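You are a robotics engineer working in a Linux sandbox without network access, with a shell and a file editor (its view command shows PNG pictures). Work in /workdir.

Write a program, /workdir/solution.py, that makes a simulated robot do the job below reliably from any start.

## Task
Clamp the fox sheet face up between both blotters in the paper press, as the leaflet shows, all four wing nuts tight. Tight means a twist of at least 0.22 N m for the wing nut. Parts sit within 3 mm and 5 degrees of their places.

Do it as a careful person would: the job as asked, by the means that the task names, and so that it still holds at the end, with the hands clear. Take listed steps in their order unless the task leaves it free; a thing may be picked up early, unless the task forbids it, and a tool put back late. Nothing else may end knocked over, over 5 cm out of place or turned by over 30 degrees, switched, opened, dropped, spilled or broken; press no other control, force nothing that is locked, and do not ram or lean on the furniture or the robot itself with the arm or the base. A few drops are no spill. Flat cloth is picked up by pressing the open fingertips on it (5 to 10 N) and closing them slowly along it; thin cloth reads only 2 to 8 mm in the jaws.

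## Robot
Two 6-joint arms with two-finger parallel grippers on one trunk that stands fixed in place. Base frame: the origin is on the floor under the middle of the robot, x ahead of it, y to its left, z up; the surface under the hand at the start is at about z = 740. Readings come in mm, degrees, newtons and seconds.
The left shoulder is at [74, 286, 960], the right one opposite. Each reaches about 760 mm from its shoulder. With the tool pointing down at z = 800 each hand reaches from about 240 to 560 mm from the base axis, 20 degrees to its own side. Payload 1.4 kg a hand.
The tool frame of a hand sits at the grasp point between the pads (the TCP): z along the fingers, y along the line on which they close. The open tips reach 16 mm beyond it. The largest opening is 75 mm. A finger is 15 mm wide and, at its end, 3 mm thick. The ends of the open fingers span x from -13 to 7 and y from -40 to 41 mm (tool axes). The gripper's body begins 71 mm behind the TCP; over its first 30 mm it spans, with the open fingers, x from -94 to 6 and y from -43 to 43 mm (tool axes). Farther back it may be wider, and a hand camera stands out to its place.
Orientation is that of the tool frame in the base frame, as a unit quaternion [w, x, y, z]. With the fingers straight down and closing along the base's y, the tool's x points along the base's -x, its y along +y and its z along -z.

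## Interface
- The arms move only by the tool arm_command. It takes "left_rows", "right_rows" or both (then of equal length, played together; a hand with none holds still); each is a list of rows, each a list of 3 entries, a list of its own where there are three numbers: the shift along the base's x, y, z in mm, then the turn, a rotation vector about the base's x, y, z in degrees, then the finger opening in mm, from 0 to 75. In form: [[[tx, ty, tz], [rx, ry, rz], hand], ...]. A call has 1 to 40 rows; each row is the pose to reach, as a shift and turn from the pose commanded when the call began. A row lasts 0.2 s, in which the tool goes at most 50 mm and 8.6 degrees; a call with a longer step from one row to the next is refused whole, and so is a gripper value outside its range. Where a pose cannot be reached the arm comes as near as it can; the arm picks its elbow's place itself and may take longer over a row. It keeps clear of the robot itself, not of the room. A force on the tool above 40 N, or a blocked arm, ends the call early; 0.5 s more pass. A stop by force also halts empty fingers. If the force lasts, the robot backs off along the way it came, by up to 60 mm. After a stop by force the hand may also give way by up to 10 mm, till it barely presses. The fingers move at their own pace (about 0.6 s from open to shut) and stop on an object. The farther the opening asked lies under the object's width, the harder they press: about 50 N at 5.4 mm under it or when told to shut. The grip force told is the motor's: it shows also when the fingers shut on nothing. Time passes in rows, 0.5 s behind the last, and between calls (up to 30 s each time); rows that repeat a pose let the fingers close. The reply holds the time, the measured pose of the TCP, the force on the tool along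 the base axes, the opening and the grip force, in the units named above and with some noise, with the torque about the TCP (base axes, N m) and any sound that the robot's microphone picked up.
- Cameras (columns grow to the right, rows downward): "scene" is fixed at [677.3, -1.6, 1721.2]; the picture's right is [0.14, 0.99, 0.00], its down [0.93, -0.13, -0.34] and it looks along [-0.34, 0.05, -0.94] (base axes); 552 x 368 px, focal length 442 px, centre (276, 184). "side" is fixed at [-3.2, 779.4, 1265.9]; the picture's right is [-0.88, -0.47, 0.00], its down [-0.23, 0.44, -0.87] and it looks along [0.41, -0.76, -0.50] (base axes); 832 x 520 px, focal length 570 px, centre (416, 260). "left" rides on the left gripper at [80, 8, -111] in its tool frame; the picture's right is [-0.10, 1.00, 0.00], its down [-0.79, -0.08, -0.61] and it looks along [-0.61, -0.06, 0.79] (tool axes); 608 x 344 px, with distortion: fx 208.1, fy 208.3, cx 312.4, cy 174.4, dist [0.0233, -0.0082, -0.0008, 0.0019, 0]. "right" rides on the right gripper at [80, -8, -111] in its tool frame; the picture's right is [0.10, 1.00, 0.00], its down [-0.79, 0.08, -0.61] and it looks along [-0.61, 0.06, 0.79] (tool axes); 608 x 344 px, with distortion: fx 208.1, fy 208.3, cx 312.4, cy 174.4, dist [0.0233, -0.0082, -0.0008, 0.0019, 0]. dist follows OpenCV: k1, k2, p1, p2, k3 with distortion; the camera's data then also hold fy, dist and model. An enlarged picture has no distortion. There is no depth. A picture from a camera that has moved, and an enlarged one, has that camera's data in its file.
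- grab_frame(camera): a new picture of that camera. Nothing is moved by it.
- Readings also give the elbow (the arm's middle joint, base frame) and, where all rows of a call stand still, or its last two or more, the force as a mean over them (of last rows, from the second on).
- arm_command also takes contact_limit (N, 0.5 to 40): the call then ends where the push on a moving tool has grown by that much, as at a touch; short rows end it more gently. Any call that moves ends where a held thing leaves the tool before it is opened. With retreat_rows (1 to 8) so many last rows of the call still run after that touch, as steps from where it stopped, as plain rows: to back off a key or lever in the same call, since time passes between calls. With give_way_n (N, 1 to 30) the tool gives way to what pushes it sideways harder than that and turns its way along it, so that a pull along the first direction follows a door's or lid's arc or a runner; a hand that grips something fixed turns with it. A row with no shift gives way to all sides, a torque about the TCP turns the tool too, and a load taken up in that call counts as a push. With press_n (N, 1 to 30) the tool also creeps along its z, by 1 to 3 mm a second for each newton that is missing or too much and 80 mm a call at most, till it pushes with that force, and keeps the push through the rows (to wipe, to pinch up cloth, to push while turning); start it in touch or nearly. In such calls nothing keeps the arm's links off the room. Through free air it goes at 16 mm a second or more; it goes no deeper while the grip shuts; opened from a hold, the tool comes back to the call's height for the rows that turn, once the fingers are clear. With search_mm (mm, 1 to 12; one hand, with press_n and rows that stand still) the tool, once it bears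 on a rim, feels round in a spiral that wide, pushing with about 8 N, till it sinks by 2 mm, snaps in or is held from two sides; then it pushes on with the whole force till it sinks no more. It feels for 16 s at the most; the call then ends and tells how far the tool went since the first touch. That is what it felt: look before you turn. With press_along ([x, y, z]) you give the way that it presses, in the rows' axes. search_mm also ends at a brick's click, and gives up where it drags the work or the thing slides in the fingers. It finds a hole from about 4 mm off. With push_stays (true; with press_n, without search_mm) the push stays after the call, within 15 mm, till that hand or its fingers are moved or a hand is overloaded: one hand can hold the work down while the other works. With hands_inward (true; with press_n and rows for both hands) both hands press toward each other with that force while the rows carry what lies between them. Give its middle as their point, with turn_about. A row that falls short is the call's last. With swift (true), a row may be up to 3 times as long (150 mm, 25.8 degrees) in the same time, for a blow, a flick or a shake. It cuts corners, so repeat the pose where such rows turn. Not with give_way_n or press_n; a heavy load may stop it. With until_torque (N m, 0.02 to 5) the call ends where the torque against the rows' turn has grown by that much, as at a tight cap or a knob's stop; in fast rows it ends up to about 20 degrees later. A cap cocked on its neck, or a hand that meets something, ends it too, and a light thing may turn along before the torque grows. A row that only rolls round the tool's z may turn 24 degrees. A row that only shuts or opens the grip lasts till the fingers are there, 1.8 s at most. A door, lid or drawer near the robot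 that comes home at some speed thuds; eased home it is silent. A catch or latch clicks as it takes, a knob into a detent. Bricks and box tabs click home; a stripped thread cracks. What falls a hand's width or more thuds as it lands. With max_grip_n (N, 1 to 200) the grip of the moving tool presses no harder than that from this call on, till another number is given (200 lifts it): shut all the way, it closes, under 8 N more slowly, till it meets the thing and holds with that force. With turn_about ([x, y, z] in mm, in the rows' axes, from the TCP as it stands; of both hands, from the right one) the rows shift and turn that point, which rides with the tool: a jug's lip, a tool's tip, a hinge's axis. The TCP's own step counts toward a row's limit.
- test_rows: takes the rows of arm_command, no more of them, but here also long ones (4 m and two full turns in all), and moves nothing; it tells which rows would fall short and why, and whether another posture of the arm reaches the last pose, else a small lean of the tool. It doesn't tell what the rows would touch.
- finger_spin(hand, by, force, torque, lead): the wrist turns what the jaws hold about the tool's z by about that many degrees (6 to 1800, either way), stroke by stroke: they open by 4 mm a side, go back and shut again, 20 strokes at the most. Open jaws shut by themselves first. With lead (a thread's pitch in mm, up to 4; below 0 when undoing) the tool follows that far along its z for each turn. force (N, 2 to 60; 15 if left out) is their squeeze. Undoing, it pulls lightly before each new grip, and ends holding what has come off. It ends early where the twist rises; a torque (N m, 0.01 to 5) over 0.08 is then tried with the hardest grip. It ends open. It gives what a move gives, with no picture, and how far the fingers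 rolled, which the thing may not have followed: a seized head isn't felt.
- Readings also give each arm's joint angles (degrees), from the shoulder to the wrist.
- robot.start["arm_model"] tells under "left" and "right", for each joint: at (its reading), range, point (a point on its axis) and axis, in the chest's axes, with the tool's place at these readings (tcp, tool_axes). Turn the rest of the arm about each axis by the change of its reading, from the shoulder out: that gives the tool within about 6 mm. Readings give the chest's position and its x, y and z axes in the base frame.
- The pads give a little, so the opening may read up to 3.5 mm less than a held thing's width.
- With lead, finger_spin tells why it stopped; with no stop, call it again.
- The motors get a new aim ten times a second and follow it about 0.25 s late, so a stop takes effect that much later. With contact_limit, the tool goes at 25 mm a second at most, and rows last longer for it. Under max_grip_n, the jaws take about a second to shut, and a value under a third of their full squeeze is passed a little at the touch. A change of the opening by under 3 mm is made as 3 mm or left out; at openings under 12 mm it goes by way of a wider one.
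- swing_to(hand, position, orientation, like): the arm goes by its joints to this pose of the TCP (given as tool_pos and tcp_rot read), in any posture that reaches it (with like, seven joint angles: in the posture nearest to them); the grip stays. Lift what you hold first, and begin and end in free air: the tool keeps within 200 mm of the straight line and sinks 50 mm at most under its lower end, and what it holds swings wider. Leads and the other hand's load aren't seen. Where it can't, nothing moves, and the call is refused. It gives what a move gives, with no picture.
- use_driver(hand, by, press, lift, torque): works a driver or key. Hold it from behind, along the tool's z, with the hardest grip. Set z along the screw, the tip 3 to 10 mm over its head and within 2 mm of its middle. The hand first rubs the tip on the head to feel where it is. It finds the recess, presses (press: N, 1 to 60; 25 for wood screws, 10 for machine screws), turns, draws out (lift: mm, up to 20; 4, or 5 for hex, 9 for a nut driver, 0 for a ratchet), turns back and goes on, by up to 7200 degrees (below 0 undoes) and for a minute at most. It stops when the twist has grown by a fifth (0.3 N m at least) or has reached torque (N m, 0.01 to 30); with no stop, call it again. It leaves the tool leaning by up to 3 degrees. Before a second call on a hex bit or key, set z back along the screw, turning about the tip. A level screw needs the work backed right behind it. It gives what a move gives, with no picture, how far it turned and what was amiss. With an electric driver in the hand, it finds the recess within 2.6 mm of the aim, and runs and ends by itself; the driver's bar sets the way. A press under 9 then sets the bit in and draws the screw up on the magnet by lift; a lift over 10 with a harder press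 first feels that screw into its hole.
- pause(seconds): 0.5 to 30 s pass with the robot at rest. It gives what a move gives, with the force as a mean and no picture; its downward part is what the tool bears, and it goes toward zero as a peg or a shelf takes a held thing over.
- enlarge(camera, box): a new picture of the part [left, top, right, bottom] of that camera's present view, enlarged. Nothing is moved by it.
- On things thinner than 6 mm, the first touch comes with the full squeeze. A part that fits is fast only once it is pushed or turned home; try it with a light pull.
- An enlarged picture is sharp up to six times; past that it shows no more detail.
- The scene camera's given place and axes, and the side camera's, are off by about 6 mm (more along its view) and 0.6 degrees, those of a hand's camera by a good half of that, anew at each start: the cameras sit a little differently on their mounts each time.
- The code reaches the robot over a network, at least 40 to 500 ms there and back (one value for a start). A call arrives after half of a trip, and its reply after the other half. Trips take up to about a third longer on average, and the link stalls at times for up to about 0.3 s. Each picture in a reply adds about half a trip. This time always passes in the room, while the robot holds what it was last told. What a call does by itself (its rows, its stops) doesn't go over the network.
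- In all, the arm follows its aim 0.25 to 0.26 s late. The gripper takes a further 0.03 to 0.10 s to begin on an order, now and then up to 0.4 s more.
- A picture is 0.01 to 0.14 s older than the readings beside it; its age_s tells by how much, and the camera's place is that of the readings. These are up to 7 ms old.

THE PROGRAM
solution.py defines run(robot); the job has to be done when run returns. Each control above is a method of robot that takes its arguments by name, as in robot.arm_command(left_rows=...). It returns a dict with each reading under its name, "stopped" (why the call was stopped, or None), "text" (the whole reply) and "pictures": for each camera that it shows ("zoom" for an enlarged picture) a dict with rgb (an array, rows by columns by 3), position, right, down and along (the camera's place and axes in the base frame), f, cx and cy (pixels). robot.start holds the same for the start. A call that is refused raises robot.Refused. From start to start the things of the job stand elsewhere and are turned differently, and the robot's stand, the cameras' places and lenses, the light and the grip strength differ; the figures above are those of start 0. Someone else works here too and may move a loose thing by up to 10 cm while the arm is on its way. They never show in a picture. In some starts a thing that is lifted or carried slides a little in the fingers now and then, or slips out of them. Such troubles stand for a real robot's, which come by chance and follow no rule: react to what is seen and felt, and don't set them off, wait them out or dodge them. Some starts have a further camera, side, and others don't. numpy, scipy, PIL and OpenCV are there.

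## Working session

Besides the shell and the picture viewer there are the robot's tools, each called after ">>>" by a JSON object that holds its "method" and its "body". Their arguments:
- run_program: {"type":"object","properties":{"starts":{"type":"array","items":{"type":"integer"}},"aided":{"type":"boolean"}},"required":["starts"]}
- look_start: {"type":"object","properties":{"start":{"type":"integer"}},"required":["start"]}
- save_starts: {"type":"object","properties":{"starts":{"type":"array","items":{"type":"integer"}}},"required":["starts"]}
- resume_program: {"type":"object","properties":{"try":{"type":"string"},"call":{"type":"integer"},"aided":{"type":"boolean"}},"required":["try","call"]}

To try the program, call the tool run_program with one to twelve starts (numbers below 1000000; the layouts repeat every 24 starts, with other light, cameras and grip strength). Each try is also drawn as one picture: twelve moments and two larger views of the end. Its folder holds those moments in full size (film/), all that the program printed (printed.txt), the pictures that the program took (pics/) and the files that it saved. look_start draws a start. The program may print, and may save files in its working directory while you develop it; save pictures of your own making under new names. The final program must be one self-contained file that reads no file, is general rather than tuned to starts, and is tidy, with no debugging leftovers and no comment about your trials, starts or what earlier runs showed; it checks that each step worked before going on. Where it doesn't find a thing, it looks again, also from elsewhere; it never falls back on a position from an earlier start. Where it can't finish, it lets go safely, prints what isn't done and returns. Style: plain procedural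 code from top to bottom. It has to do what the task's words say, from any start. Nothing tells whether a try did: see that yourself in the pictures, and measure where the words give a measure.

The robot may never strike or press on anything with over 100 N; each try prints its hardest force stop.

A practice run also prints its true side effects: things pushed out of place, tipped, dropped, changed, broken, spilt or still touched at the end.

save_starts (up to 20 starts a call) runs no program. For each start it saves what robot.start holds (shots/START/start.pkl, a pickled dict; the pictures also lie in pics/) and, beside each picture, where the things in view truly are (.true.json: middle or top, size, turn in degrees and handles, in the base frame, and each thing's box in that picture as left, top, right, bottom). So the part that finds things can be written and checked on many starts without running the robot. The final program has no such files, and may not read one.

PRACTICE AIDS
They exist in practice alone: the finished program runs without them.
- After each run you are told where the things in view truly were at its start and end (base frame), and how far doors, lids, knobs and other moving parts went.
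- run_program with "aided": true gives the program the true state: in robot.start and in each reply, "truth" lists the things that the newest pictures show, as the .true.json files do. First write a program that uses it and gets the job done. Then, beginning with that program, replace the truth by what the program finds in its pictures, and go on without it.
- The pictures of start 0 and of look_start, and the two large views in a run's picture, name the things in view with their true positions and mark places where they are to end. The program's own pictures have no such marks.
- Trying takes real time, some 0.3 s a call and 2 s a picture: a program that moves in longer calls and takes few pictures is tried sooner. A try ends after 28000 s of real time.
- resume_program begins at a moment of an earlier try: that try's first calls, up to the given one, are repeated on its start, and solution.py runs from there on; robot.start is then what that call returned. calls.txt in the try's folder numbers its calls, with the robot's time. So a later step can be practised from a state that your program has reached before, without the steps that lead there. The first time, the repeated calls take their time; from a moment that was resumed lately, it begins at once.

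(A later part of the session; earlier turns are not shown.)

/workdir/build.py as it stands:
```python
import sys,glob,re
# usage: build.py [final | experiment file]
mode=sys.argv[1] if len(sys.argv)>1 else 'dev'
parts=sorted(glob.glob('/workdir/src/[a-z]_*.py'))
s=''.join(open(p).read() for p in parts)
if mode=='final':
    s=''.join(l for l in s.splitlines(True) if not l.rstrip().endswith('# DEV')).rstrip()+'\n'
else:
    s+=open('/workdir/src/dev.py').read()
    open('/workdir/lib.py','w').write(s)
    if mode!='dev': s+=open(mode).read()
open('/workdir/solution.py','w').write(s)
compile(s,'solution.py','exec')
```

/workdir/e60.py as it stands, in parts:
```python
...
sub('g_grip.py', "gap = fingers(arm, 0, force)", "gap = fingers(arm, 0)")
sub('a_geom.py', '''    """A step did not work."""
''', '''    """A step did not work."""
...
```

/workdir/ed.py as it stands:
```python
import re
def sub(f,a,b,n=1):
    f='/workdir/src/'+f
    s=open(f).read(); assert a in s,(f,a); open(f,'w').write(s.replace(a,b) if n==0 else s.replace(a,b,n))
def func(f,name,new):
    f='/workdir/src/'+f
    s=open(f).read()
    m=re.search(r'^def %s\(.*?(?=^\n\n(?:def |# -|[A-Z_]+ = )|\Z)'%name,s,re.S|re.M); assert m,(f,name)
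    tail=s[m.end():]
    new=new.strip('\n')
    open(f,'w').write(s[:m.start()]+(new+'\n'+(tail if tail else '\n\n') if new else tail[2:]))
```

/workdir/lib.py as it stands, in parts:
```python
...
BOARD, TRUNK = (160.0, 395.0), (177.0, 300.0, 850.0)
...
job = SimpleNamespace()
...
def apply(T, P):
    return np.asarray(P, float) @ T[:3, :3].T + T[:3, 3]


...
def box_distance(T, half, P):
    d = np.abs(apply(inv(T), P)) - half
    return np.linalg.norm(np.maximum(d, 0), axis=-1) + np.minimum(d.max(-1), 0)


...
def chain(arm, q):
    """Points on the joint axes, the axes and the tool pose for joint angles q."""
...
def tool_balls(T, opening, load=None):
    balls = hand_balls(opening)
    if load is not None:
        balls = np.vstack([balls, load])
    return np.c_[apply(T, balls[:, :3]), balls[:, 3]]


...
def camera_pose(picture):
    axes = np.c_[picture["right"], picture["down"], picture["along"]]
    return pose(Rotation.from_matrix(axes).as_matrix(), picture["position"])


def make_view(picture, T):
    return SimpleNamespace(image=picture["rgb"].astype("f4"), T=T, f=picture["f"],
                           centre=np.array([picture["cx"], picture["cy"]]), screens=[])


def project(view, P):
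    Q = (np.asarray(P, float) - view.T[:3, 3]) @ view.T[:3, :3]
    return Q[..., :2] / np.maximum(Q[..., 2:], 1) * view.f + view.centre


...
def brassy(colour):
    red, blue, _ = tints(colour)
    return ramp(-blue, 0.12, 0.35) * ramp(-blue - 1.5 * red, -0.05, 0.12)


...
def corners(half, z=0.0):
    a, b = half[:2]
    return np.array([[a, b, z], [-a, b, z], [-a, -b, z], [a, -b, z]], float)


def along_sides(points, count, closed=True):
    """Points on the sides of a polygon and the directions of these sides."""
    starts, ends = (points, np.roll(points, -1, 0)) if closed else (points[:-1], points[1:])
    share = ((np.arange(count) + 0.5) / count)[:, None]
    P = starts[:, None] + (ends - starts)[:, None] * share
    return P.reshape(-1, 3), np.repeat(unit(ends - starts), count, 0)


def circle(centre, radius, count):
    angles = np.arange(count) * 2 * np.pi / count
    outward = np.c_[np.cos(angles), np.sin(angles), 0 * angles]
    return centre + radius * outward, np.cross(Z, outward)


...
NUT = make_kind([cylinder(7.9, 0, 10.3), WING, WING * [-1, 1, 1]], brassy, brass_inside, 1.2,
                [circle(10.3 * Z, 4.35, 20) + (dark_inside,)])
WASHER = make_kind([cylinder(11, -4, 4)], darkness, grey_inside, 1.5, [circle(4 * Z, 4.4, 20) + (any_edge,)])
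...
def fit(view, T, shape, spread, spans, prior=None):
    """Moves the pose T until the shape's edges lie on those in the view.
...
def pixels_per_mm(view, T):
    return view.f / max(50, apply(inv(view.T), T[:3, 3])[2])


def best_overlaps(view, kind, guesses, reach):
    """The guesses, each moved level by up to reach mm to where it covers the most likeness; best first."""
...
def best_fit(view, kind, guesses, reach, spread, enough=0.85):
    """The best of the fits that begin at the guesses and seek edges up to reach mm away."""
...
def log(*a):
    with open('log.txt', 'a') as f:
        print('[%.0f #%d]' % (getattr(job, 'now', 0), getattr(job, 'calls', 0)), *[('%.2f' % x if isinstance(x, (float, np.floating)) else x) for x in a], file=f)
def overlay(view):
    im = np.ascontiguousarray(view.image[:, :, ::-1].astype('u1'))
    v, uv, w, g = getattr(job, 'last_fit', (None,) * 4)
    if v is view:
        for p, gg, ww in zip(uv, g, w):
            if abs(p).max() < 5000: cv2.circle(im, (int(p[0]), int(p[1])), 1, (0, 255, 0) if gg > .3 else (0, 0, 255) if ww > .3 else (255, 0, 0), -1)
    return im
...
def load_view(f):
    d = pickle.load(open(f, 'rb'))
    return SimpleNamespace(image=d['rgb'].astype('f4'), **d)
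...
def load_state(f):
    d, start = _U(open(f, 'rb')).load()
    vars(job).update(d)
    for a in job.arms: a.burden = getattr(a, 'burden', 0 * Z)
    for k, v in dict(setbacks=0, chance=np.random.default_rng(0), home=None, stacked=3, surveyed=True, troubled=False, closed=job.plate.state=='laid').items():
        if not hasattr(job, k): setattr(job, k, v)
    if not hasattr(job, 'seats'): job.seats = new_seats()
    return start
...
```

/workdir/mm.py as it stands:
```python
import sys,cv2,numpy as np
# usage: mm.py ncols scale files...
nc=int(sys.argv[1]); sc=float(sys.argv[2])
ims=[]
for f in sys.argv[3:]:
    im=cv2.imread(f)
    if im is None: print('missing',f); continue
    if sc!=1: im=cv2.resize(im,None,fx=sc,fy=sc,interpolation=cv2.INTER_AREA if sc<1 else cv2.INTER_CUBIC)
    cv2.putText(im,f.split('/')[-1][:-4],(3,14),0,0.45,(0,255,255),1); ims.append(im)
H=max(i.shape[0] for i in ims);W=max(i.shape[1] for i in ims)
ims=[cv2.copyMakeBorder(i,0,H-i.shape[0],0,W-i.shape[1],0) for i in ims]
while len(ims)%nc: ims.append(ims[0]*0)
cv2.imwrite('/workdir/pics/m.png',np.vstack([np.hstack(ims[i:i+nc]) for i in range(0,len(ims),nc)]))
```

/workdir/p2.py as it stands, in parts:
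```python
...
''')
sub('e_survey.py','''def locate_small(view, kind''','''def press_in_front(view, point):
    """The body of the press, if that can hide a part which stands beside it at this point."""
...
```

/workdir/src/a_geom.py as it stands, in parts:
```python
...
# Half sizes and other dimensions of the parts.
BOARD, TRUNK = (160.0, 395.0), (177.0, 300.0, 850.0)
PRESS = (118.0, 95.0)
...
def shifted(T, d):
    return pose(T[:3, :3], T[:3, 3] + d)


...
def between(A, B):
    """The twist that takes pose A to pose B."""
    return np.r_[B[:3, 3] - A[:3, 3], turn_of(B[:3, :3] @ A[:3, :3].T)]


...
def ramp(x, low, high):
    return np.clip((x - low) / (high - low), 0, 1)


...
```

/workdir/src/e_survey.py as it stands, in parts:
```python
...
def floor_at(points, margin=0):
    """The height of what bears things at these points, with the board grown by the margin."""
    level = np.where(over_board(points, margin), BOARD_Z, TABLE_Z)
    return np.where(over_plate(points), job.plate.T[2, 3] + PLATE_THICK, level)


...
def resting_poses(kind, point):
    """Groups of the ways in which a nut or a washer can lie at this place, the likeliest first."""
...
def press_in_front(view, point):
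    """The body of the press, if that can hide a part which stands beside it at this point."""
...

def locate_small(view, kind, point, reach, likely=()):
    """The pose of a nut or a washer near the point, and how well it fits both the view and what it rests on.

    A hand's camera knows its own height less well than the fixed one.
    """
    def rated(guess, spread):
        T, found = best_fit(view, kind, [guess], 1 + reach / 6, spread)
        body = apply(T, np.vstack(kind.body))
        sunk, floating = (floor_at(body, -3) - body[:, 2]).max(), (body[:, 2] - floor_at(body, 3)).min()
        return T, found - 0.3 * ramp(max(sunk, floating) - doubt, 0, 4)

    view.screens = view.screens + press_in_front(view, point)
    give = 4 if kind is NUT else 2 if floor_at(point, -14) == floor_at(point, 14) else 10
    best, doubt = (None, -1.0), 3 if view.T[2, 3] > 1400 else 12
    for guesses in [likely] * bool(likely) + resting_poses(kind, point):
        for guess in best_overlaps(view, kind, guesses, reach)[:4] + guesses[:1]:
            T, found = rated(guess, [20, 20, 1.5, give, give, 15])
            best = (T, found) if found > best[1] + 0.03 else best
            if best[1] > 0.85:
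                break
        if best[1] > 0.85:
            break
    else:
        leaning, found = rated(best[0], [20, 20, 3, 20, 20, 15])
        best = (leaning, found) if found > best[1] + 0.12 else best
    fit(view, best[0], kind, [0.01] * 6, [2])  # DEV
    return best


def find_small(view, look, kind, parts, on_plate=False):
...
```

```bash
cd /workdir && cat > t47.py <<'EOF'
from off import *
for run,calls in (('060_start94',[438,480,505,541,575]),('060_start85',[389,431])):
    for c in calls:
        load_state(f'runs/{run}/state_trouble{c}.pkl'); arm=job.arms[0]
        q=arm.q; P,A,T=chain(arm,q); b=tool_balls(T,arm.opening)
        d=box_distance(np.eye(4),TRUNK,b[:,:3])-b[:,3]; i=d.argmin()
        r=np.hypot(*(b[:,:2]-arm.root[:2]).T)-b[:,3]; j=r.argmin()
        print(run,c,'q',q.round(0),'tcp',T[:3,3].round(0),'wrist',P[4].round(0),'J4',P[3].round(0),'| trunk %.0f'%d[i],b[i].round(0),'| axis %.0f'%r[j],b[j].round(0), 'cam',apply(T,[87,0,-121]).round(0))
print(arm.root)
EOF
python3 t47.py; grep -B2 -A3 "meet the robot" runs/060_start91/log.txt | cut -c1-200 | head -20; python3 mm.py 2 1 runs/060_start94/film/03_617s.png runs/060_start94/film/00_0s.png
```

```text
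060_start94 438 q [ 23.  11.  55. -76.  -5. -21.] tcp [272. 392. 777.] wrist [280. 394. 949.] J4 [ 267.  389. 1022.] | trunk 74 [161. 390. 877.  20.] | axis 116 [161. 390. 877.  20.] cam [161. 390. 877.]
060_start94 480 q [ 26.  -3.  64. -82. -11. -24.] tcp [267. 388. 798.] wrist [243. 391. 968.] J4 [ 219.  379. 1037.] | trunk 71 [140. 388. 875.  20.] | axis 98 [140. 388. 875.  20.] cam [140. 388. 875.]
060_start94 505 q [ 32. -10.  67. -84. -13. -22.] tcp [266. 402. 814.] wrist [222. 401. 980.] J4 [ 194.  383. 1046.] | trunk 73 [131. 389. 876.  20.] | axis 94 [131. 389. 876.  20.] cam [131. 389. 876.]
060_start94 541 q [ 25.   3.  60. -81.  -7. -18.] tcp [270. 392. 789.] wrist [259. 393. 960.] J4 [ 239.  384. 1031.] | trunk 65 [150. 381. 876.  20.] | axis 101 [150. 381. 876.  20.] cam [150. 381. 876.]
060_start94 575 q [ 25.   3.  60. -81.  -7. -16.] tcp [273. 391. 791.] wrist [260. 392. 962.] J4 [ 239.  383. 1032.] | trunk 61 [152. 376. 876.  20.] | axis 100 [152. 376. 876.  20.] cam [152. 376. 876.]
060_start85 389 q [ 29.   7.  57. -84.  -2.  -2.] tcp [281. 420. 786.] wrist [267. 417. 957.] J4 [ 246.  405. 1027.] | trunk 50 [171. 367. 871.  20.] | axis 110 [171. 367. 871.  20.] cam [171. 367. 871.]
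060_start85 431 q [ 33.   6.  56. -80.  -9. -20.] tcp [273. 427. 792.] wrist [259. 430. 963.] J4 [ 240.  418. 1034.] | trunk 88 [153. 405. 877.  20.] | axis 121 [153. 405. 877.  20.] cam [153. 405. 877.]
[ 59.8 300.  960. ]
[1879 #1449] MOVE left [237.99  19.73 740.11] 1.96 (195, 9, 0) 9 [392.68 334.54 766.  ]
[1884 #1450] regain left False [ 0.26 -0.86 -0.21 -0.12 -0.06 -0.17]
[1888 #1451]    >> arm_command left hand out of reach, approached as far as the arm can: row 15 (row 15: the arm would meet the robot's body; short by 10.0 mm and 0.0 degrees)
[1888 #1452] 473_look [ 16.12 -21.09  20.42 -13.18 171.06   1.15] 0.36
[1888 #1452] TROUBLE put_nuts Trouble('a part is not where it was seen')
[1888 #1452] snapshot trouble1452
--
[1914 #1484] MOVE left [238.03  19.65 740.13] 1.70 (195, 9, 5) 9 [387.84 334.33 765.96]
[1922 #1485] regain left False [-0.47 -0.56 -0.72 -0.24  0.29 -0.09]
[1925 #1486]    >> arm_command left hand out of reach, approached as far as the arm can: row 15 (row 15: the arm would meet the robot's body; short by 8.0 mm and 0.0 degrees)
[1925 #1487] 488_look [ 17.14 -25.17  19.98 -15.47 172.47  -1.3 ] 0.43
[1925 #1487] TROUBLE put_nuts Trouble('a part is not where it was seen')
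[1925 #1487] snapshot trouble1487
```

View /workdir/pics/m.png

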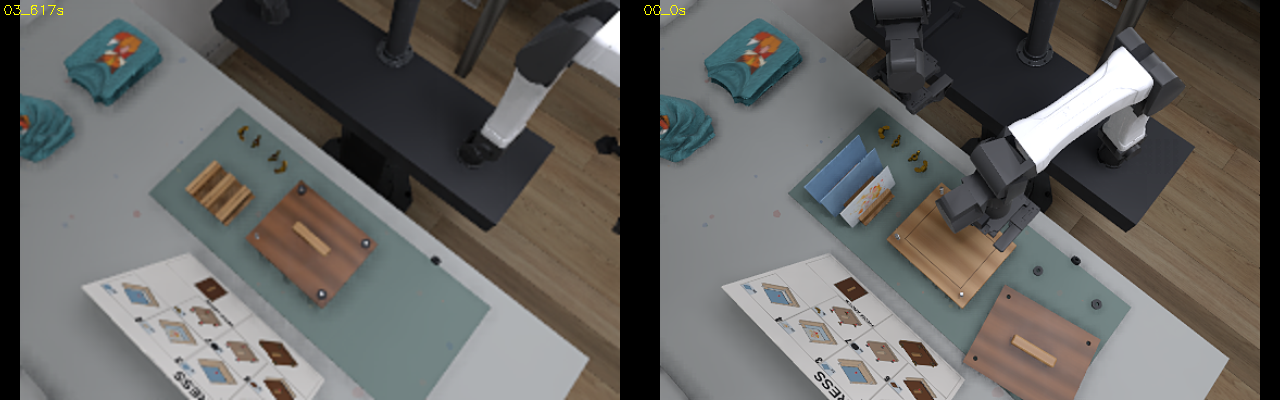

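```bash
cd /workdir && cat > t48.py <<'EOF'
from off import *
ims=[]
for s,cam in ((0,'side'),(1,'scene'),(2,'scene'),(3,'side')):
    st=pickle.load(open(f'shots/{s}/start.pkl','rb'))
    if cam not in st['pictures']: cam='scene'
    p=st['pictures'][cam]; v=make_view(p,camera_pose(p)); im=np.ascontiguousarray(p['rgb'][:,:,::-1])
    for hy,col in ((300,(0,255,255)),(410,(0,0,255))):
        P=along_sides(corners((177,hy),850),40)[0]
        for u in project(v,P):
            if abs(u).max()<3000: cv2.circle(im,(int(u[0]),int(u[1])),1,col,-1)
    cv2.imwrite(f'pics/b{s}.png',im)
EOF
python3 t48.py; python3 mm.py 2 1 pics/b0.png pics/b1.png pics/b2.png pics/b3.png
```

```text
(no output)
```

View /workdir/pics/m.png

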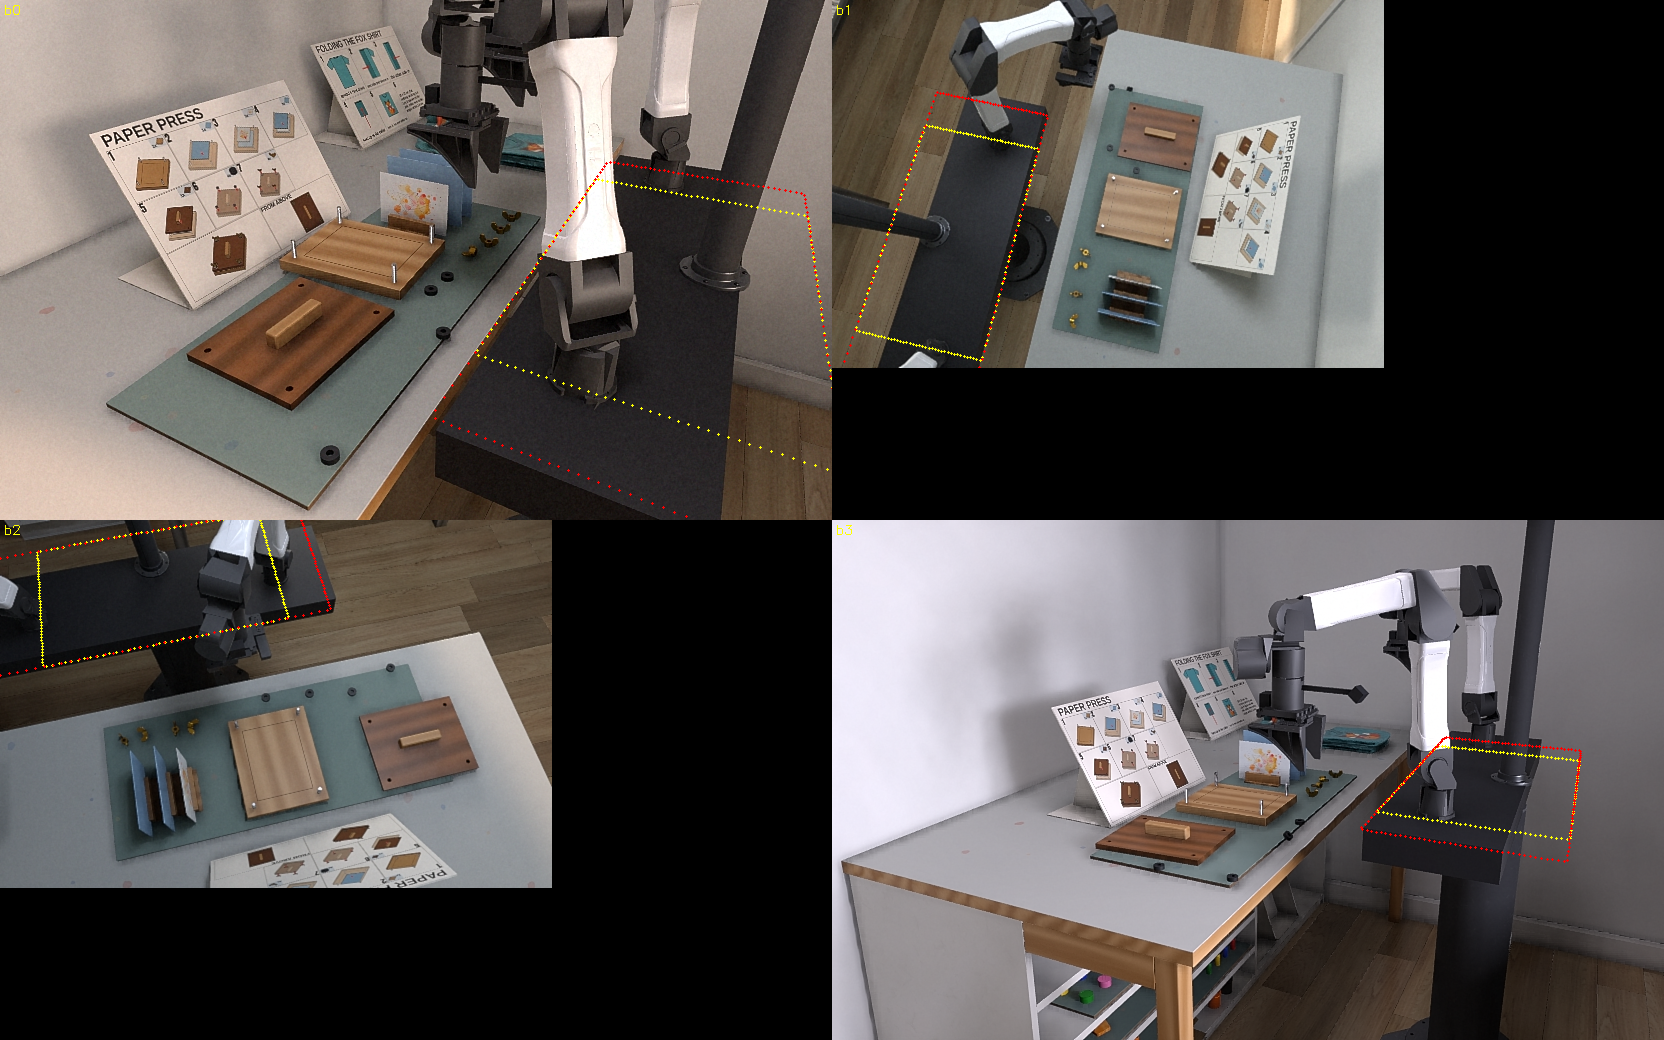

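```bash
cd /workdir && awk -F'[][ ]' '$2>=1330 && $2<=1830' runs/060_start87/log.txt | grep -v -E "trim|regain|census|seated|_plate|snapshot|_hold|_stud|lined|bear|stroke|hub|_washer|_nut" | cut -c1-150 | head -90
```

```text
[1374 #952] TRUE [408.0, 163.0] -103.00 [('otter', [-1.0, 0.0, -5.0], -1.0, 0), ('otter', [0.0, -2.0, -2.0], 2.0, 0), ('sheet', [0.0, 1.0, -4.0], -1.0
[1374 #952] MOVE right [ 402.49 -308.87  755.73] 90.05 (180, 41) -28 [ 407.2  -217.69  771.12]
[1384 #957] 287_look [-24.33 -12.45   4.31  35.74 -17.64 112.19] 0.33
[1396 #974] 293_small [ 394. -316.] 0.73 [ 402.34 -308.67  755.68] 90.03 0.94
[1396 #974] MOVE right [ 402.34 -308.67  755.68] 90.03 (180, 41) -28 [ 407.2  -217.69  771.12]
[1404 #977] 294_look [-24.21 -12.48   4.41  35.5  -17.59 112.83] 0.33
[1416 #994] 300_small [ 394. -316.] 0.73 [ 402.37 -308.67  755.66] 90.07 0.94
[1416 #994] MOVE right [ 402.37 -308.67  755.66] 90.07 (180, 41) -28 [ 411.15 -305.52  771.12]
[1424 #997] 301_look [-22.13 -16.93   3.98  40.15 -13.09 117.94] 0.38
[1437 #1014] 307_small [ 394. -316.] 0.73 [ 402.35 -308.65  755.7 ] 90.13 0.94
[1437 #1014] MOVE right [ 402.35 -308.65  755.7 ] 90.13 (180, 23) 23 [ 401.27 -302.75  765.99]
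[1444 #1017] 308_look [-3.33 -1.07 -6.6   2.08  0.27  0.44] 0.71
[1449 #1022] 309_look [ 4.49  0.09 -2.78 -0.75  0.11 -0.32] 0.73
[1452 #1024] down [-0.04  0.08 -3.51 -0.01 -0.11  0.26] [-0.9 -0.5  6.4]
[1453 #1025] gap 37.60 39.50
[1466 #1037] 310_look [-2.68 -2.61  2.83 -1.43 -0.69 -1.63] 0.71
[1479 #1054] 316_small [ 404. -304.] 0.69 [ 413.17 -302.62  755.66] 89.59 0.96
[1479 #1054] MOVE right [ 413.17 -302.62  755.66] 89.59 (180, 41) -28 [ 411.09 -305.48  771.06]
[1486 #1057] 317_look [-24.7    3.63   5.09  20.56 -36.41 113.76] 0.32
[1497 #1074] 323_small [ 404. -304.] 0.69 [ 413.2  -302.62  755.66] 89.72 0.93
[1497 #1074] MOVE right [ 413.2  -302.62  755.66] 89.72 (180, 11) 11 [ 403.19 -302.77  765.83]
[1504 #1077] 324_look [-3.34 -0.53 -7.2   0.83 -1.22 -0.11] 0.80
[1506 #1079] 325_look [ 2.46  0.42 -1.97  0.76  0.44  0.79] 0.68
[1510 #1082] down [-0.68 -0.25 -2.52 -0.03  0.14 -0.05] [-1.1  0.9  8.2]
[1511 #1083] gap 37.60 39.50
[1523 #1095] 326_look [ 0.59 -4.3   2.54 -3.6   0.4  -1.45] 0.72
[1523 #1095] MOVE right [ 416.9  -304.17  747.75] 90.05 (180, -13) -13 [ 406.97 -302.8   765.8 ]
[1526 #1098] 327_look [-5.13  0.58  1.44  1.05  0.81  1.41] 0.83
[1528 #1100] 328_look [ 1.56  0.63  0.4   3.94 -0.78  1.16] 0.86
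[1530 #1101] down [-0.8  -0.39 -0.11  0.14 -0.02 -0.16] [ 0.2 -0.4  4.5]
[1531 #1102] gap 37.80 39.50
[1542 #1113] 329_look [ 0.65  1.27  0.62 -3.27  1.08 -0.02] 0.83
[1542 #1113] MOVE right [ 417.47 -303.05  750.33] 89.00 (90, 20, 0) 20 [ 403.09 -302.98  766.03]
[1548 #1116] 330_look [ 0.45 -0.33 -0.24  0.42 -0.07  0.55] 0.93
[1550 #1118] 331_look [ 1.56  0.07 -1.98  0.07 -0.3  -0.21] 0.93
[1552 #1120] down [-0.37  0.81 -2.71  0.06 -0.08  0.1 ] [0.2 0.6 4.7]
[1558 #1121] gap 12.60 20.37
[1571 #1133] 332_look [-29.26 -15.58   3.47  -5.98 102.73 -88.02] 0.04
[1582 #1150] 338_small [ 390. -338.] 0.69 [ 396.46 -332.4   759.97] 119.58 0.98
[1582 #1150] MOVE right [ 396.46 -332.4   759.97] 119.58 (180, 17) -19 [ 389.   -242.49  768.29]
[1590 #1153] 339_look [-3.06 -1.27 -7.6  -0.28 -1.61 -2.55] 0.84
[1592 #1155] 340_look [ 1.21 -0.48 -1.3   2.41  0.96  2.65] 0.78
[1595 #1157] down [-0.47 -0.12 -3.2  -0.26  0.19  0.17] [-1.1  0.6  6. ]
[1596 #1158] gap 38.00 39.50
[1608 #1168] 341_look [ -5.07  -1.61   8.14   2.68 -31.07  -5.16] 0.80
[1608 #1168] MOVE right [ 391.33 -242.5   758.39] 116.80 (180, 41) 8 [ 383.74 -183.55  769.38]
[1612 #1171] 342_look [ 5.33 -0.14 -6.52  0.15 -5.65  0.72] 0.69
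[1614 #1173] 343_look [ 4.18  1.52 -4.83 -1.14  1.59 -3.43] 0.66
[1619 #1178] down [ 9.09  0.88 -6.87 -0.23 -2.89 -0.16] [-8.7 -0.8 17.3]
[1621 #1179] gap 0.00 39.50
[1634 #1197] 349_small [ 374. -252.] 0.66 [ 375.65 -243.11  759.98] 118.32 0.99
[1634 #1197] MOVE right [ 375.65 -243.11  759.98] 118.32 (210, 9, 0) 9 [ 383.42 -262.49  765.73]
[1644 #1200] 350_look [-3.73  4.91 -9.1   0.51  0.57  0.01] 0.91
[1646 #1202] 351_look [ 2.54  0.56 -0.28  1.34 -1.32 -0.88] 0.81
[1649 #1204] down [-0.96 -0.74 -2.01 -0.12  0.25  0.18] [-0.2 -0.5  8. ]
[1650 #1205] gap 14.10 36.33
[1665 #1217] 352_look [ -9.13  -5.51  -1.96  96.67  66.43 -44.26] 0.28
[1677 #1234] 358_small [ 390. -260.] 0.67 [ 394.78 -267.71  755.61] 90.70 0.98
[1677 #1234] MOVE right [ 394.78 -267.71  755.61] 90.70 (180, -1) -1 [ 384.86 -283.11  765.09]
[1684 #1237] 359_look [-4.71  1.5  -4.07 -3.72  2.32 -1.43] 0.80
[1686 #1239] 360_look [ 2.47 -0.57 -4.02  0.27 -0.17  0.37] 0.80
[1689 #1241] down [-0.46  0.91 -2.19  0.02 -0.1   0.05] [-0.2 -0.4  6.5]
[1690 #1242] gap 37.80 39.50
[1703 #1254] 361_look [ 0.73 -1.72  2.1   0.56  2.87  3.55] 0.77
[1703 #1254] MOVE right [ 397.53 -280.76  749.1 ] 89.84 (165, -13, 0) -13 [ 386.83 -283.5   765.8 ]
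[1708 #1257] 362_look [-2.57  0.16 -0.55  0.31  0.39  0.82] 0.86
[1709 #1259] 363_look [ 1.86 -0.04 -1.05  1.08  0.67 -0.36] 0.81
[1711 #1260] down [-0.62  0.21  0.68  0.08 -0.05  0.24] [-0.5  0.   3.8]
[1712 #1261] gap 36.80 37.52
[1723 #1272] 364_look [ 0.12 -2.65 -0.01 -0.81 -0.08  1.19] 0.83
[1723 #1272] MOVE right [ 396.12 -279.13  748.9 ] 88.97 (120, -24, -5) -24 [ 391.45 -276.55  765.77]
[1728 #1275] 365_look [-1.04 -1.14 -1.51  0.19  0.58  0.34] 0.86
[1730 #1277] 366_look [ 1.25  0.19 -0.86 -1.22 -1.42  0.41] 0.86
[1731 #1278] down [-0.45  1.05  2.16 -0.06  0.01  0.23] [ 1.4 -0.4  5.4]
[1732 #1279] gap 10.70 30.01
[1745 #1289] 367_look [ -5.6  -23.     2.73 -21.4    9.    81.6 ] 0.71
[1745 #1289] MOVE right [ 380.71 -298.86  753.04] 91.05 (0, -13) 44 [ 380.53 -302.98  769.74]
[1749 #1292] 368_look [-1.7  -3.22 -0.53 18.72  7.77  1.08] 0.95
[1749 #1292] MOVE right [ 379.01 -302.08  752.51] 89.69 (0, -13) 44 [ 379.78 -224.41  769.69]
[1751 #1295] 369_look [ 0.33  0.18 -0.18  0.31  0.08  0.23] 0.95
[1752 #1297] 370_look [ 0.94 -0.21 -1.5   1.25  0.57  0.21] 0.90
[1755 #1299] down [ 0.25  0.2  -2.33  0.07 -0.27  0.05] [0.9 0.1 4.6]
[1756 #1300] gap 37.80 39.50
[1769 #1312] 371_look [  -2.19   -2.78    1.98  -49.74  -15.49 -166.72] 0.88
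[1782 #1329] 377_small [ 374. -236.] 0.45 [ 370.88 -233.17  747.94] 1.38 0.89
[1782 #1329] MOVE right [ 370.88 -233.17  747.94] 1.38 (180, 17) 17 [381.22  -4.91 766.2 ]
[1789 #1332] 378_look [-2.19  1.93 -6.33 -1.25 -0.23 -0.11] 0.94
[1790 #1334] 379_look [ 1.66  0.73 -2.56 -0.01 -1.17  0.7 ] 0.92
[1793 #1336] down [-0.44 -0.61 -2.35 -0.11  0.14 -0.03] [-0.6  0.1  7. ]
[1794 #1337] gap 14.70 16
```

```bash
cd /workdir && d=runs/060_start87/dbg; python3 mm.py 3 0.8 $d/287_look.jpg $d/317_look.jpg $d/308_look.jpg $d/342_look.jpg $d/343_look.jpg $d/293_small.jpg; cat t20.py; grep -E "cal|CAL" runs/060_start87/log.txt | cut -c1-260 | head; cat src/f_cal.py
```

```text
# re-run locate_small on saved small/look views
from off import *
import sys,re,time
run=sys.argv[1]; st=sys.argv[2]; lo,hi=int(sys.argv[3]),int(sys.argv[4])
load_state(f'{run}/state_{st}.pkl')
lines={l.split('] ',1)[1].split()[0]:l.strip() for l in open(run+'/log.txt') if re.search(r'\] \d+_(small|look)',l)}
out=[]
for f in sorted(glob.glob(run+'/dbg/*_small.pkl')+glob.glob(run+'/dbg/*_look.pkl')):
    n=f.split('/')[-1][:-4]
    if not lo<=int(n.split('_')[0])<=hi: continue
    v=load_view(f)
    c=back_project(v,np.array(v.image.shape[1::-1])/2,754)
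    if 'small' in n:
        c[:2]=[float(x) for x in re.findall(r'-?\d+\.',lines[n].split(n)[1])[:2]]
    kind=NUT if sys.argv[5]=='n' else WASHER
    if (brassy(v.image).mean()>0.004)!=(kind is NUT) and 'small' in n: continue
    t0=time.time();T,found=locate_small(v,kind,c,14 if 'small' in n else 18)
    print(n,T[:3,3],'t%.0f'%tilt_of(T),'%.2f'%found,'%.1fs'%(time.time()-t0),'|',lines[n].split(n)[1][-48:])
    cv2.imwrite(f'pics/o_{n}.jpg',overlay(v))
[23 #30] 016_cal 1.00
[23 #30] cal left 1 1 [ 0.48  0.22  0.44  1.81  1.9   3.22  0.    0.01  0.01  0.01  0.01 -0.   10.26 -9.54  3.18 -1.77 -1.45 -1.69  0.08 -0.02 -0.1 ] rms 0.42
[29 #34] 017_cal 1.00
[33 #38] 018_cal 1.00
[38 #42] 019_cal 1.00
[41 #46] 020_cal 1.00
[41 #46] cal left 5 5 [  0.46   0.01   0.15   2.31   1.83   3.13   0.    -0.04   0.3    0.03   0.2    0.    11.2  -10.98   0.38  -1.52  -1.39  -1.55   0.03  -0.15   0.  ] rms 0.84
[54 #52] 021_cal 0.99
[54 #52] cal right 1 1 [ -0.18   0.4    1.54   4.13   0.73   0.58  -0.     0.02   0.05   0.04  -0.    -0.    11.83 -10.05   2.93   2.57  -0.77  -2.67   0.12   0.03  -0.02] rms 0.41
[59 #56] 022_cal 1.00
# ---------------------------------------------------------------- calibration

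def finger_edges():
    """The outlines of the fully open fingers as the hand's camera sees them."""
    rim = np.array([[5, 17.8, -35], [5.5, 7.45, -11.4], [5.5, 2.55, 15.5], [5.5, 0, 15.5],
                    [-5.8, -0.2, 16], [-30, 0.5, -11]]) + 37.5 * Y
    P, D = along_sides(rim, 7, closed=False)
    return [(P, D, dark_inside), (P * [1, -1, 1], D * [-1, 1, -1], dark_inside)]


def calibration_poses(arm):
    """A few widely different postures from which the hand's camera sees the press base."""
    options = []
    for distance in (240, 310, 380, 450):
        for yaw, lean, sway in itertools.product(range(-150, 151, 25), (-15, 5, 25), (-30, -15, 0, 15, 30)):
            R = rot(X, sway) @ pointing_down(yaw, lean)
            sight = R @ [-0.45, 0, 0.89]
            T = pose(R, job.base[:3, 3] - distance * sight - R @ arm.mount[:3, 3])
            q, room = joints_for(arm, T)
            if sight[2] < -0.58 and room > 4 and clearance(arm_balls(arm, q, 75)) > 45:
                options.append((q, T))
        if distance > 300 and len(options) > 20:
            break
    if len(options) < 5:
        raise Trouble("the %s hand cannot look at the press base" % arm.name)
    scale = np.array([1, 1, 1, 1.5, 1.5, 0.6])
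    chosen = [min(options, key=lambda o: o[0][5])]
    while len(chosen) < 5:
        chosen.append(max(options, key=lambda o: min(np.linalg.norm((o[0] - c[0]) * scale) for c in chosen)))
    return sorted(chosen, key=lambda o: o[0][5])


def solve_errors(arm, sightings, mounts):
    """Fits the arm's errors to where its camera truly was, and to where that sees the fingertips."""
    tips = np.median([apply(inv(M), [0, 0, 10]) for M in mounts], axis=0) if mounts else None

    def misses(errors):
        arm.errors = errors
        mount = camera_mount(arm)
        terms = [between(true_pose(arm, q, play), camera @ inv(mount)) / ([0.8] * 3 + [0.15] * 3)
                 for q, play, camera in sightings]
        if mounts:
            terms.append((apply(mount, tips) - [0, 0, 10]) / 0.05)
        return np.concatenate(terms + [errors / ERROR_SPREAD])

    result = least_squares(misses, arm.errors, x_scale=ERROR_SPREAD, loss="soft_l1", f_scale=3, ftol=1e-4)
    arm.errors = result.x
    log("cal", arm.name, len(sightings), len(mounts), result.x, "rms", np.sqrt(np.mean(result.fun ** 2)))  # DEV


def calibrate(arm):
    sightings, mounts = [], []
    fingertips = [[6, 45, 16], [6, -45, 16], [6, 55, -30], [6, -55, -30]]
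    for q, T in calibration_poses(arm):
        travel(arm, T if joints_for(arm, T)[1] > 0 else true_pose(arm, q), 75)
        note(job.robot.pause(seconds=0.5))
        view = hand_view(arm, np.vstack([apply(job.base, corners(PRESS)), apply(tool_pose(arm), fingertips)]), 15)
        seen, found = locate_base(view, job.base, 55)
        show("cal", view, found)  # DEV
        if found > 0.5:
            sightings.append((arm.q, arm.play, job.base @ inv(seen) @ view.T))
        view.T, view.screens = arm.mount, []
        guesses = [arm.mount @ inv(mount) for mount in mounts[-1:]]
        guesses += [flat(*shift) for shift in itertools.product((0, 6, -6), (0, 4, -4), (0, 6, -6))]
        seen, found = best_fit(view, finger_edges(), guesses, 5, [6, 6, 6, 0.3, 0.3, 0.3])
        log("tips", between(np.eye(4), seen), found)  # DEV
        if found > 0.7:
            mounts.append(inv(seen) @ arm.mount)
        if len(sightings) == 1:
            solve_errors(arm, sightings, mounts)
    if len(sightings) < 3 or not mounts:
        raise Trouble("the %s hand's camera could not be calibrated" % arm.name)
    solve_errors(arm, sightings, mounts)
    arm.calibrated = True
```

View /workdir/pics/m.png

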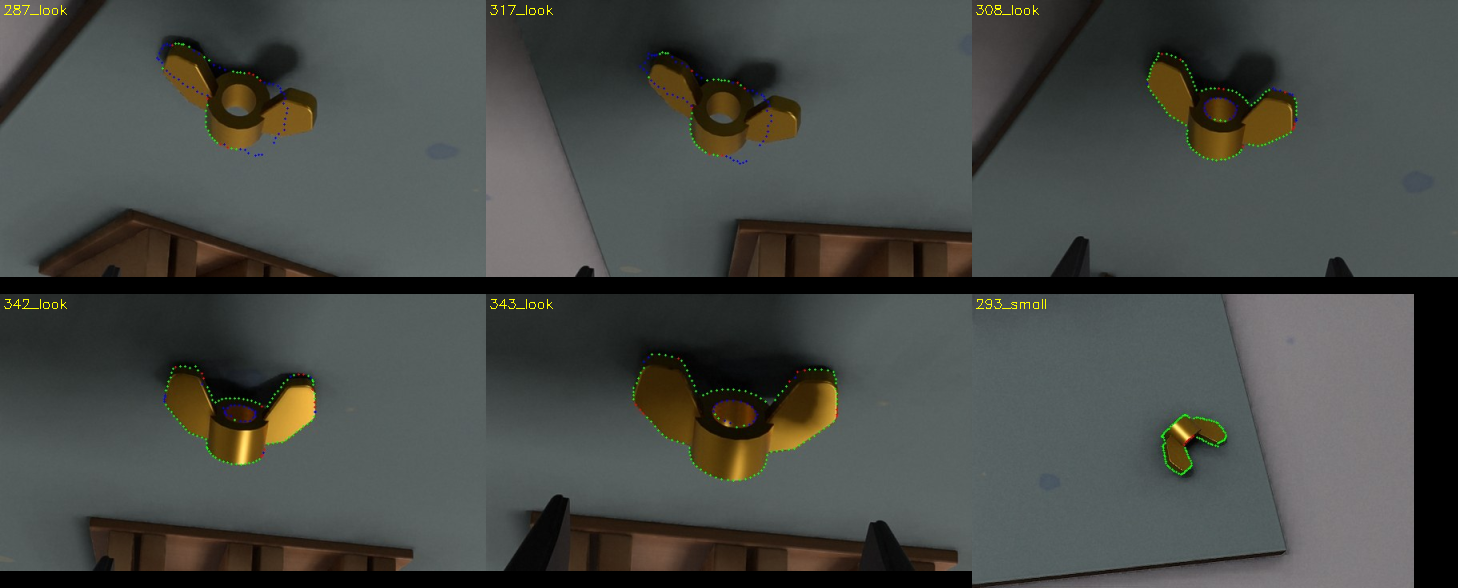

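```bash
cd /workdir && cat > t49.py <<'EOF'
# re-run locate_small on saved hand looks with the current lib
from off import *
import sys,re,time
def nums(s): return [float(x) for x in re.findall(r'-?\d+\.?\d*(?:e-?\d+)?',s)]
lim=float(sys.argv[1]); step=int(sys.argv[2]); out=[]; k=0
for run in sorted(sum([glob.glob('runs/%s*'%r) for r in sys.argv[3:]],[])):
    if not os.path.exists(run+'/log.txt'): continue
    state=None;loaded=None;prev=None
    for l in open(run+'/log.txt'):
        b=l.split('] ',1)[1] if '] ' in l else l
        if b.startswith('snapshot'): state=b.split()[1]
        m=re.match(r'(\d+_look) (.*)',b)
        if not m: continue
        old=nums(m[2])
        k+=1
        if old[-1]>lim or k%step: continue
        if loaded!=state: load_state(f'{run}/state_{state}.pkl'); loaded=state
        v=load_view(f'{run}/dbg/{m[1]}.pkl')
        u=project(v,apply(v.guess,4*Z)).astype(int); r=int(25*pixels_per_mm(v,v.guess))
        patch=v.image[max(0,u[1]-r):u[1]+r,max(0,u[0]-r):u[0]+r]
        kind=NUT if patch.size and brassy(patch).mean()>0.04 else WASHER
        t0=time.time();T,found=locate_small(v,kind,apply(v.guess,kind.middle),18,[v.guess])
        d=between(v.guess,T)
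        out.append((old[-1],found,np.linalg.norm(d[:3]-old[:3]),time.time()-t0))
        if abs(found-old[-1])>0.1 or found<0.6 or np.linalg.norm(d[:3]-old[:3])>6:
            print(run[5:],m[1],'NW'[kind is WASHER],'old',np.round(old[:6]).astype(int),old[-1],'new',d.round().astype(int),'%.2f'%found,flush=True)
            cv2.imwrite(f'pics/o_{run[-2:]}_{m[1]}.jpg',overlay(v))
o=np.array(out);print(len(o),'mean old/new',o[:,0].mean(),o[:,1].mean(),'time',o[:,3].mean())
EOF
python3 - <<'EOF'
from ed import *
sub('a_geom.py','(177.0, 300.0, 850.0)','(177.0, 422.0, 850.0)')
func('e_survey.py','locate_small','''def locate_small(view, kind, point, reach, likely=()):
    """The pose of a nut or a washer near the point, and how well it fits both the view and what it rests on.

    A hand's camera knows its own height less well than the fixed one, so it also goes by the part's apparent size.
    """
    def rated(guess, spread):
        T, found = best_fit(view, kind, [guess], 1 + reach / 6, spread)
        body = apply(T, np.vstack(kind.body))
        sunk, floating = (floor_at(body, -3) - body[:, 2]).max(), (body[:, 2] - floor_at(body, 3)).min()
        return T, found - 0.3 * ramp(max(sunk, floating) - doubt, 0, 4)

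    view.screens = view.screens + press_in_front(view, point)
    give = 4 if kind is NUT else 2 if floor_at(point, -14) == floor_at(point, 14) else 10
    doubt, depth, levels = (3, 1.5, [0]) if view.T[2, 3] > 1400 else (18, 5, [0, -10, 10])
    best = (None, -1.0)
    for guesses in [[shifted(T, z * Z)] for T in likely for z in levels] + resting_poses(kind, point):
        for guess in best_overlaps(view, kind, guesses, reach)[:4] + guesses[:1]:
            T, found = rated(guess, [20, 20, depth, give, give, 15])
            best = (T, found) if found > best[1] + 0.03 else best
            if best[1] > 0.85:
                break
        if best[1] > 0.85:
            break
    else:
        leaning, found = rated(best[0], [20, 20, 2 * depth, 20, 20, 15])
        best = (leaning, found) if found > best[1] + 0.12 else best
    fit(view, best[0], kind, [0.01] * 6, [2])  # DEV
    return best
''')
EOF
python3 build.py; (timeout 560 python3 t49.py 0.8 1 051_start7 051_start8 > t49b.txt 2>&1 &); timeout 560 python3 t49.py 0.8 1 060; cat t49b.txt
```

```text
060_start87 287_look N old [-24 -12   4  36 -18 112] 0.33 new [  1  -2 -11   1   0   0] 0.76
060_start87 294_look N old [-24 -12   4  36 -18 113] 0.33 new [  1  -2 -11   1   0   0] 0.77
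060_start87 301_look N old [-22 -17   4  40 -13 118] 0.38 new [  1  -2 -10   1   0   0] 0.76
060_start87 317_look N old [-25   4   5  21 -36 114] 0.32 new [  3  -2 -10   1  -1   0] 0.77
060_start87 332_look W old [-29 -16   3  -6 103 -88] 0.04 new [-4 -6  0  0  0  1] 0.01
060_start87 343_look N old [ 4  2 -5 -1  2 -3] 0.66 new [ 4  2 -5 -1  2 -3] 0.76
060_start87 352_look N old [ -9  -6  -2  97  66 -44] 0.28 new [  2  -9  -2   5  33 -38] 0.87
060_start88 213_look W old [14 27  0  0  0  1] 0.01 new [ 2 -7  0  0  0  1] 0.01
060_start90 236_look N old [-4 -2 -1 -2  0  1] 0.62 new [-3 -3 -5 -3  2  0] 0.72
060_start91 324_look N old [ -8 -15  20  58 169  -1] 0.16 new [ -7 -19  -1   2  -1  32] 0.16
060_start91 337_look N old [ 20  20   7  30 -91  58] 0.22 new [  -3    4   20  -24 -178    4] 0.24
060_start91 350_look N old [ -6 -24   0   1  -1   3] 0.18 new [ -7 -21  20  53 169   1] 0.22
060_start91 363_look N old [-8 -8  0  1 -2  4] 0.2 new [-8 -8  1  0 -2  4] 0.20
060_start91 460_look W old [ 26 -16   0   2   1   5] 0.23 new [18  4  1  0  0 -1] 0.06
060_start91 473_look N old [ 16 -21  20 -13 171   1] 0.36 new [ 16 -18  24 -15 171  -2] 0.37
060_start91 488_look N old [ 17 -25  20 -15 172  -1] 0.43 new [ 17 -24  21 -16 171  -1] 0.45
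060_start92 141_look W old [13  5  0  0  0  0] 0.0 new [13  5  0  0  0  0] 0.00
060_start94 173_look W old [ 17 -20   3   2  45  -5] 0.16 new [ 15 -20   4  -1  42   0] 0.14
060_start94 224_look W old [ 0  4  3  1 66 -5] 0.52 new [ 2  4 -1  1 11 16] 0.46
060_start94 225_look W old [  0   1  -2   1 -49   1] 0.28 new [  3   7 -11   2  -2  -7] 0.26
060_start94 237_look W old [ 17 -19   0   2   2   1] 0.14 new [ 19 -19  -2   3   2   0] 0.15
83 mean old/new 0.6327710843373493 0.6655478990827519 time 0.6881605171295534
051_start72 173_look N old [-1 -1  0  0  0  0] 0.79 new [-2 -1 -5 -1  1  4] 0.14
051_start72 271_look N old [ 2  0  2 -2 20  0] 0.73 new [   2    0   16   46 -160   10] 0.84
051_start73 194_look N old [ -8   9   0 -22   9 -75] 0.7 new [ -7   8  13 140 -82 -34] 0.90
051_start74 455_look N old [-1 -1  0 -1  0 -1] 0.67 new [-1 -2  3  1  3  0] 0.78
051_start74 487_look W old [18 16  0  1  1 -1] 0.18 new [13 22 12  0  0 -1] 0.17
051_start76 180_look N old [ 3 -1  2 -1  0 -3] 0.79 new [ 14   1  -2 -79 -52  54] 0.19
051_start76 218_look N old [ 1 -1  1  0  0 -3] 0.8 new [-5 -6  9 13 -6  2] 0.34
051_start81 089_look W old [22  8  1  0  0  2] 0.23 new [28  6  1 -1  0  2] 0.91
051_start82 364_look W old [ 7  7  3 -6 24 14] 0.05 new [-2 -1 11  2 -1 12] 0.29
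051_start82 380_look W old [-2  3  0  0  4 -6] 0.13 new [-3  1 10  0 14  3] 0.18
051_start82 396_look W old [-1  1  0 -2  5 -4] 0.1 new [ 0  0  9 -1 28  1] 0.24
051_start82 462_look W old [ 0  0  0  9 22 -3] 0.15 new [-2 -1 11  1  1  2] 0.29
051_start83 217_look W old [25 -8  0  0  0  3] 0.17 new [ -1 -17   0   0   0   0] 0.01
54 mean old/new 0.673888888888889 0.6732065690577858 time 0.6106667915980021
```

```bash
cd /workdir && python3 mm.py 4 0.6 runs/051_start72/dbg/173_look.jpg runs/051_start76/dbg/180_look.jpg runs/051_start72/dbg/271_look.jpg runs/051_start73/dbg/194_look.jpg pics/o_72_173_look.jpg pics/o_76_180_look.jpg pics/o_72_271_look.jpg pics/o_73_194_look.jpg runs/060_start88/dbg/213_look.jpg runs/060_start92/dbg/141_look.jpg pics/o_82_364_look.jpg pics/o_94_224_look.jpg; grep -h -A3 -B6 "271_look" runs/051_start72/log.txt | cut -c1-140; grep -h -A3 -B4 "194_look" runs/051_start73/log.txt | cut -c1-140
```

```text
[1328 #906] 270_look [ 0.89  1.27  1.04  0.47 -0.08  0.03] 0.71
[1332 #908] bear -0.88 [-3.4  0.9  8.7]
[1332 #908] down [-1.61 -1.98 -0.88 -0.27  0.08 -0.07] [-3.4  0.9  8.7]
[1334 #909] gap 37.60 39.50
[1337 #912] regain left False [-0.89 -0.1  -0.65 -0.17  0.12  0.1 ]
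[1343 #915] bear 1.28 [-1.4  0.1  2.6]
[1346 #918] 271_look [ 1.99 -0.13  1.88 -1.56 20.18  0.23] 0.73
[1346 #918] NUT left [387.74 296.18 749.56] 180 1
[1348 #919] regain left False [-0.69  0.04 -0.49 -0.12  0.19  0.1 ]
[1351 #921] 272_look [ 1.71 -0.67 -1.94  1.32 -0.14  0.49] 0.97
[975 #649] regain right True [-0.46 -1.99 -0.92 -0.43  0.2  -0.07]
[978 #652] regain right False [-0.23 -1.14 -1.22 -0.25  0.09 -0.03]
[983 #655] bear -3.50 [-2.  -1.6  1. ]
[984 #656] bear -3.61 [-1.8 -0.4  1. ]
[987 #659] 194_look [ -7.93   8.6    0.08 -22.22   9.18 -74.89] 0.70
[990 #661] regain right False [-0.83 -0.9  -1.29 -0.24  0.18  0.01]
[996 #664] 195_plate [444. 240. 762.] 0.72
[996 #665] 196_census 0 0.81
```

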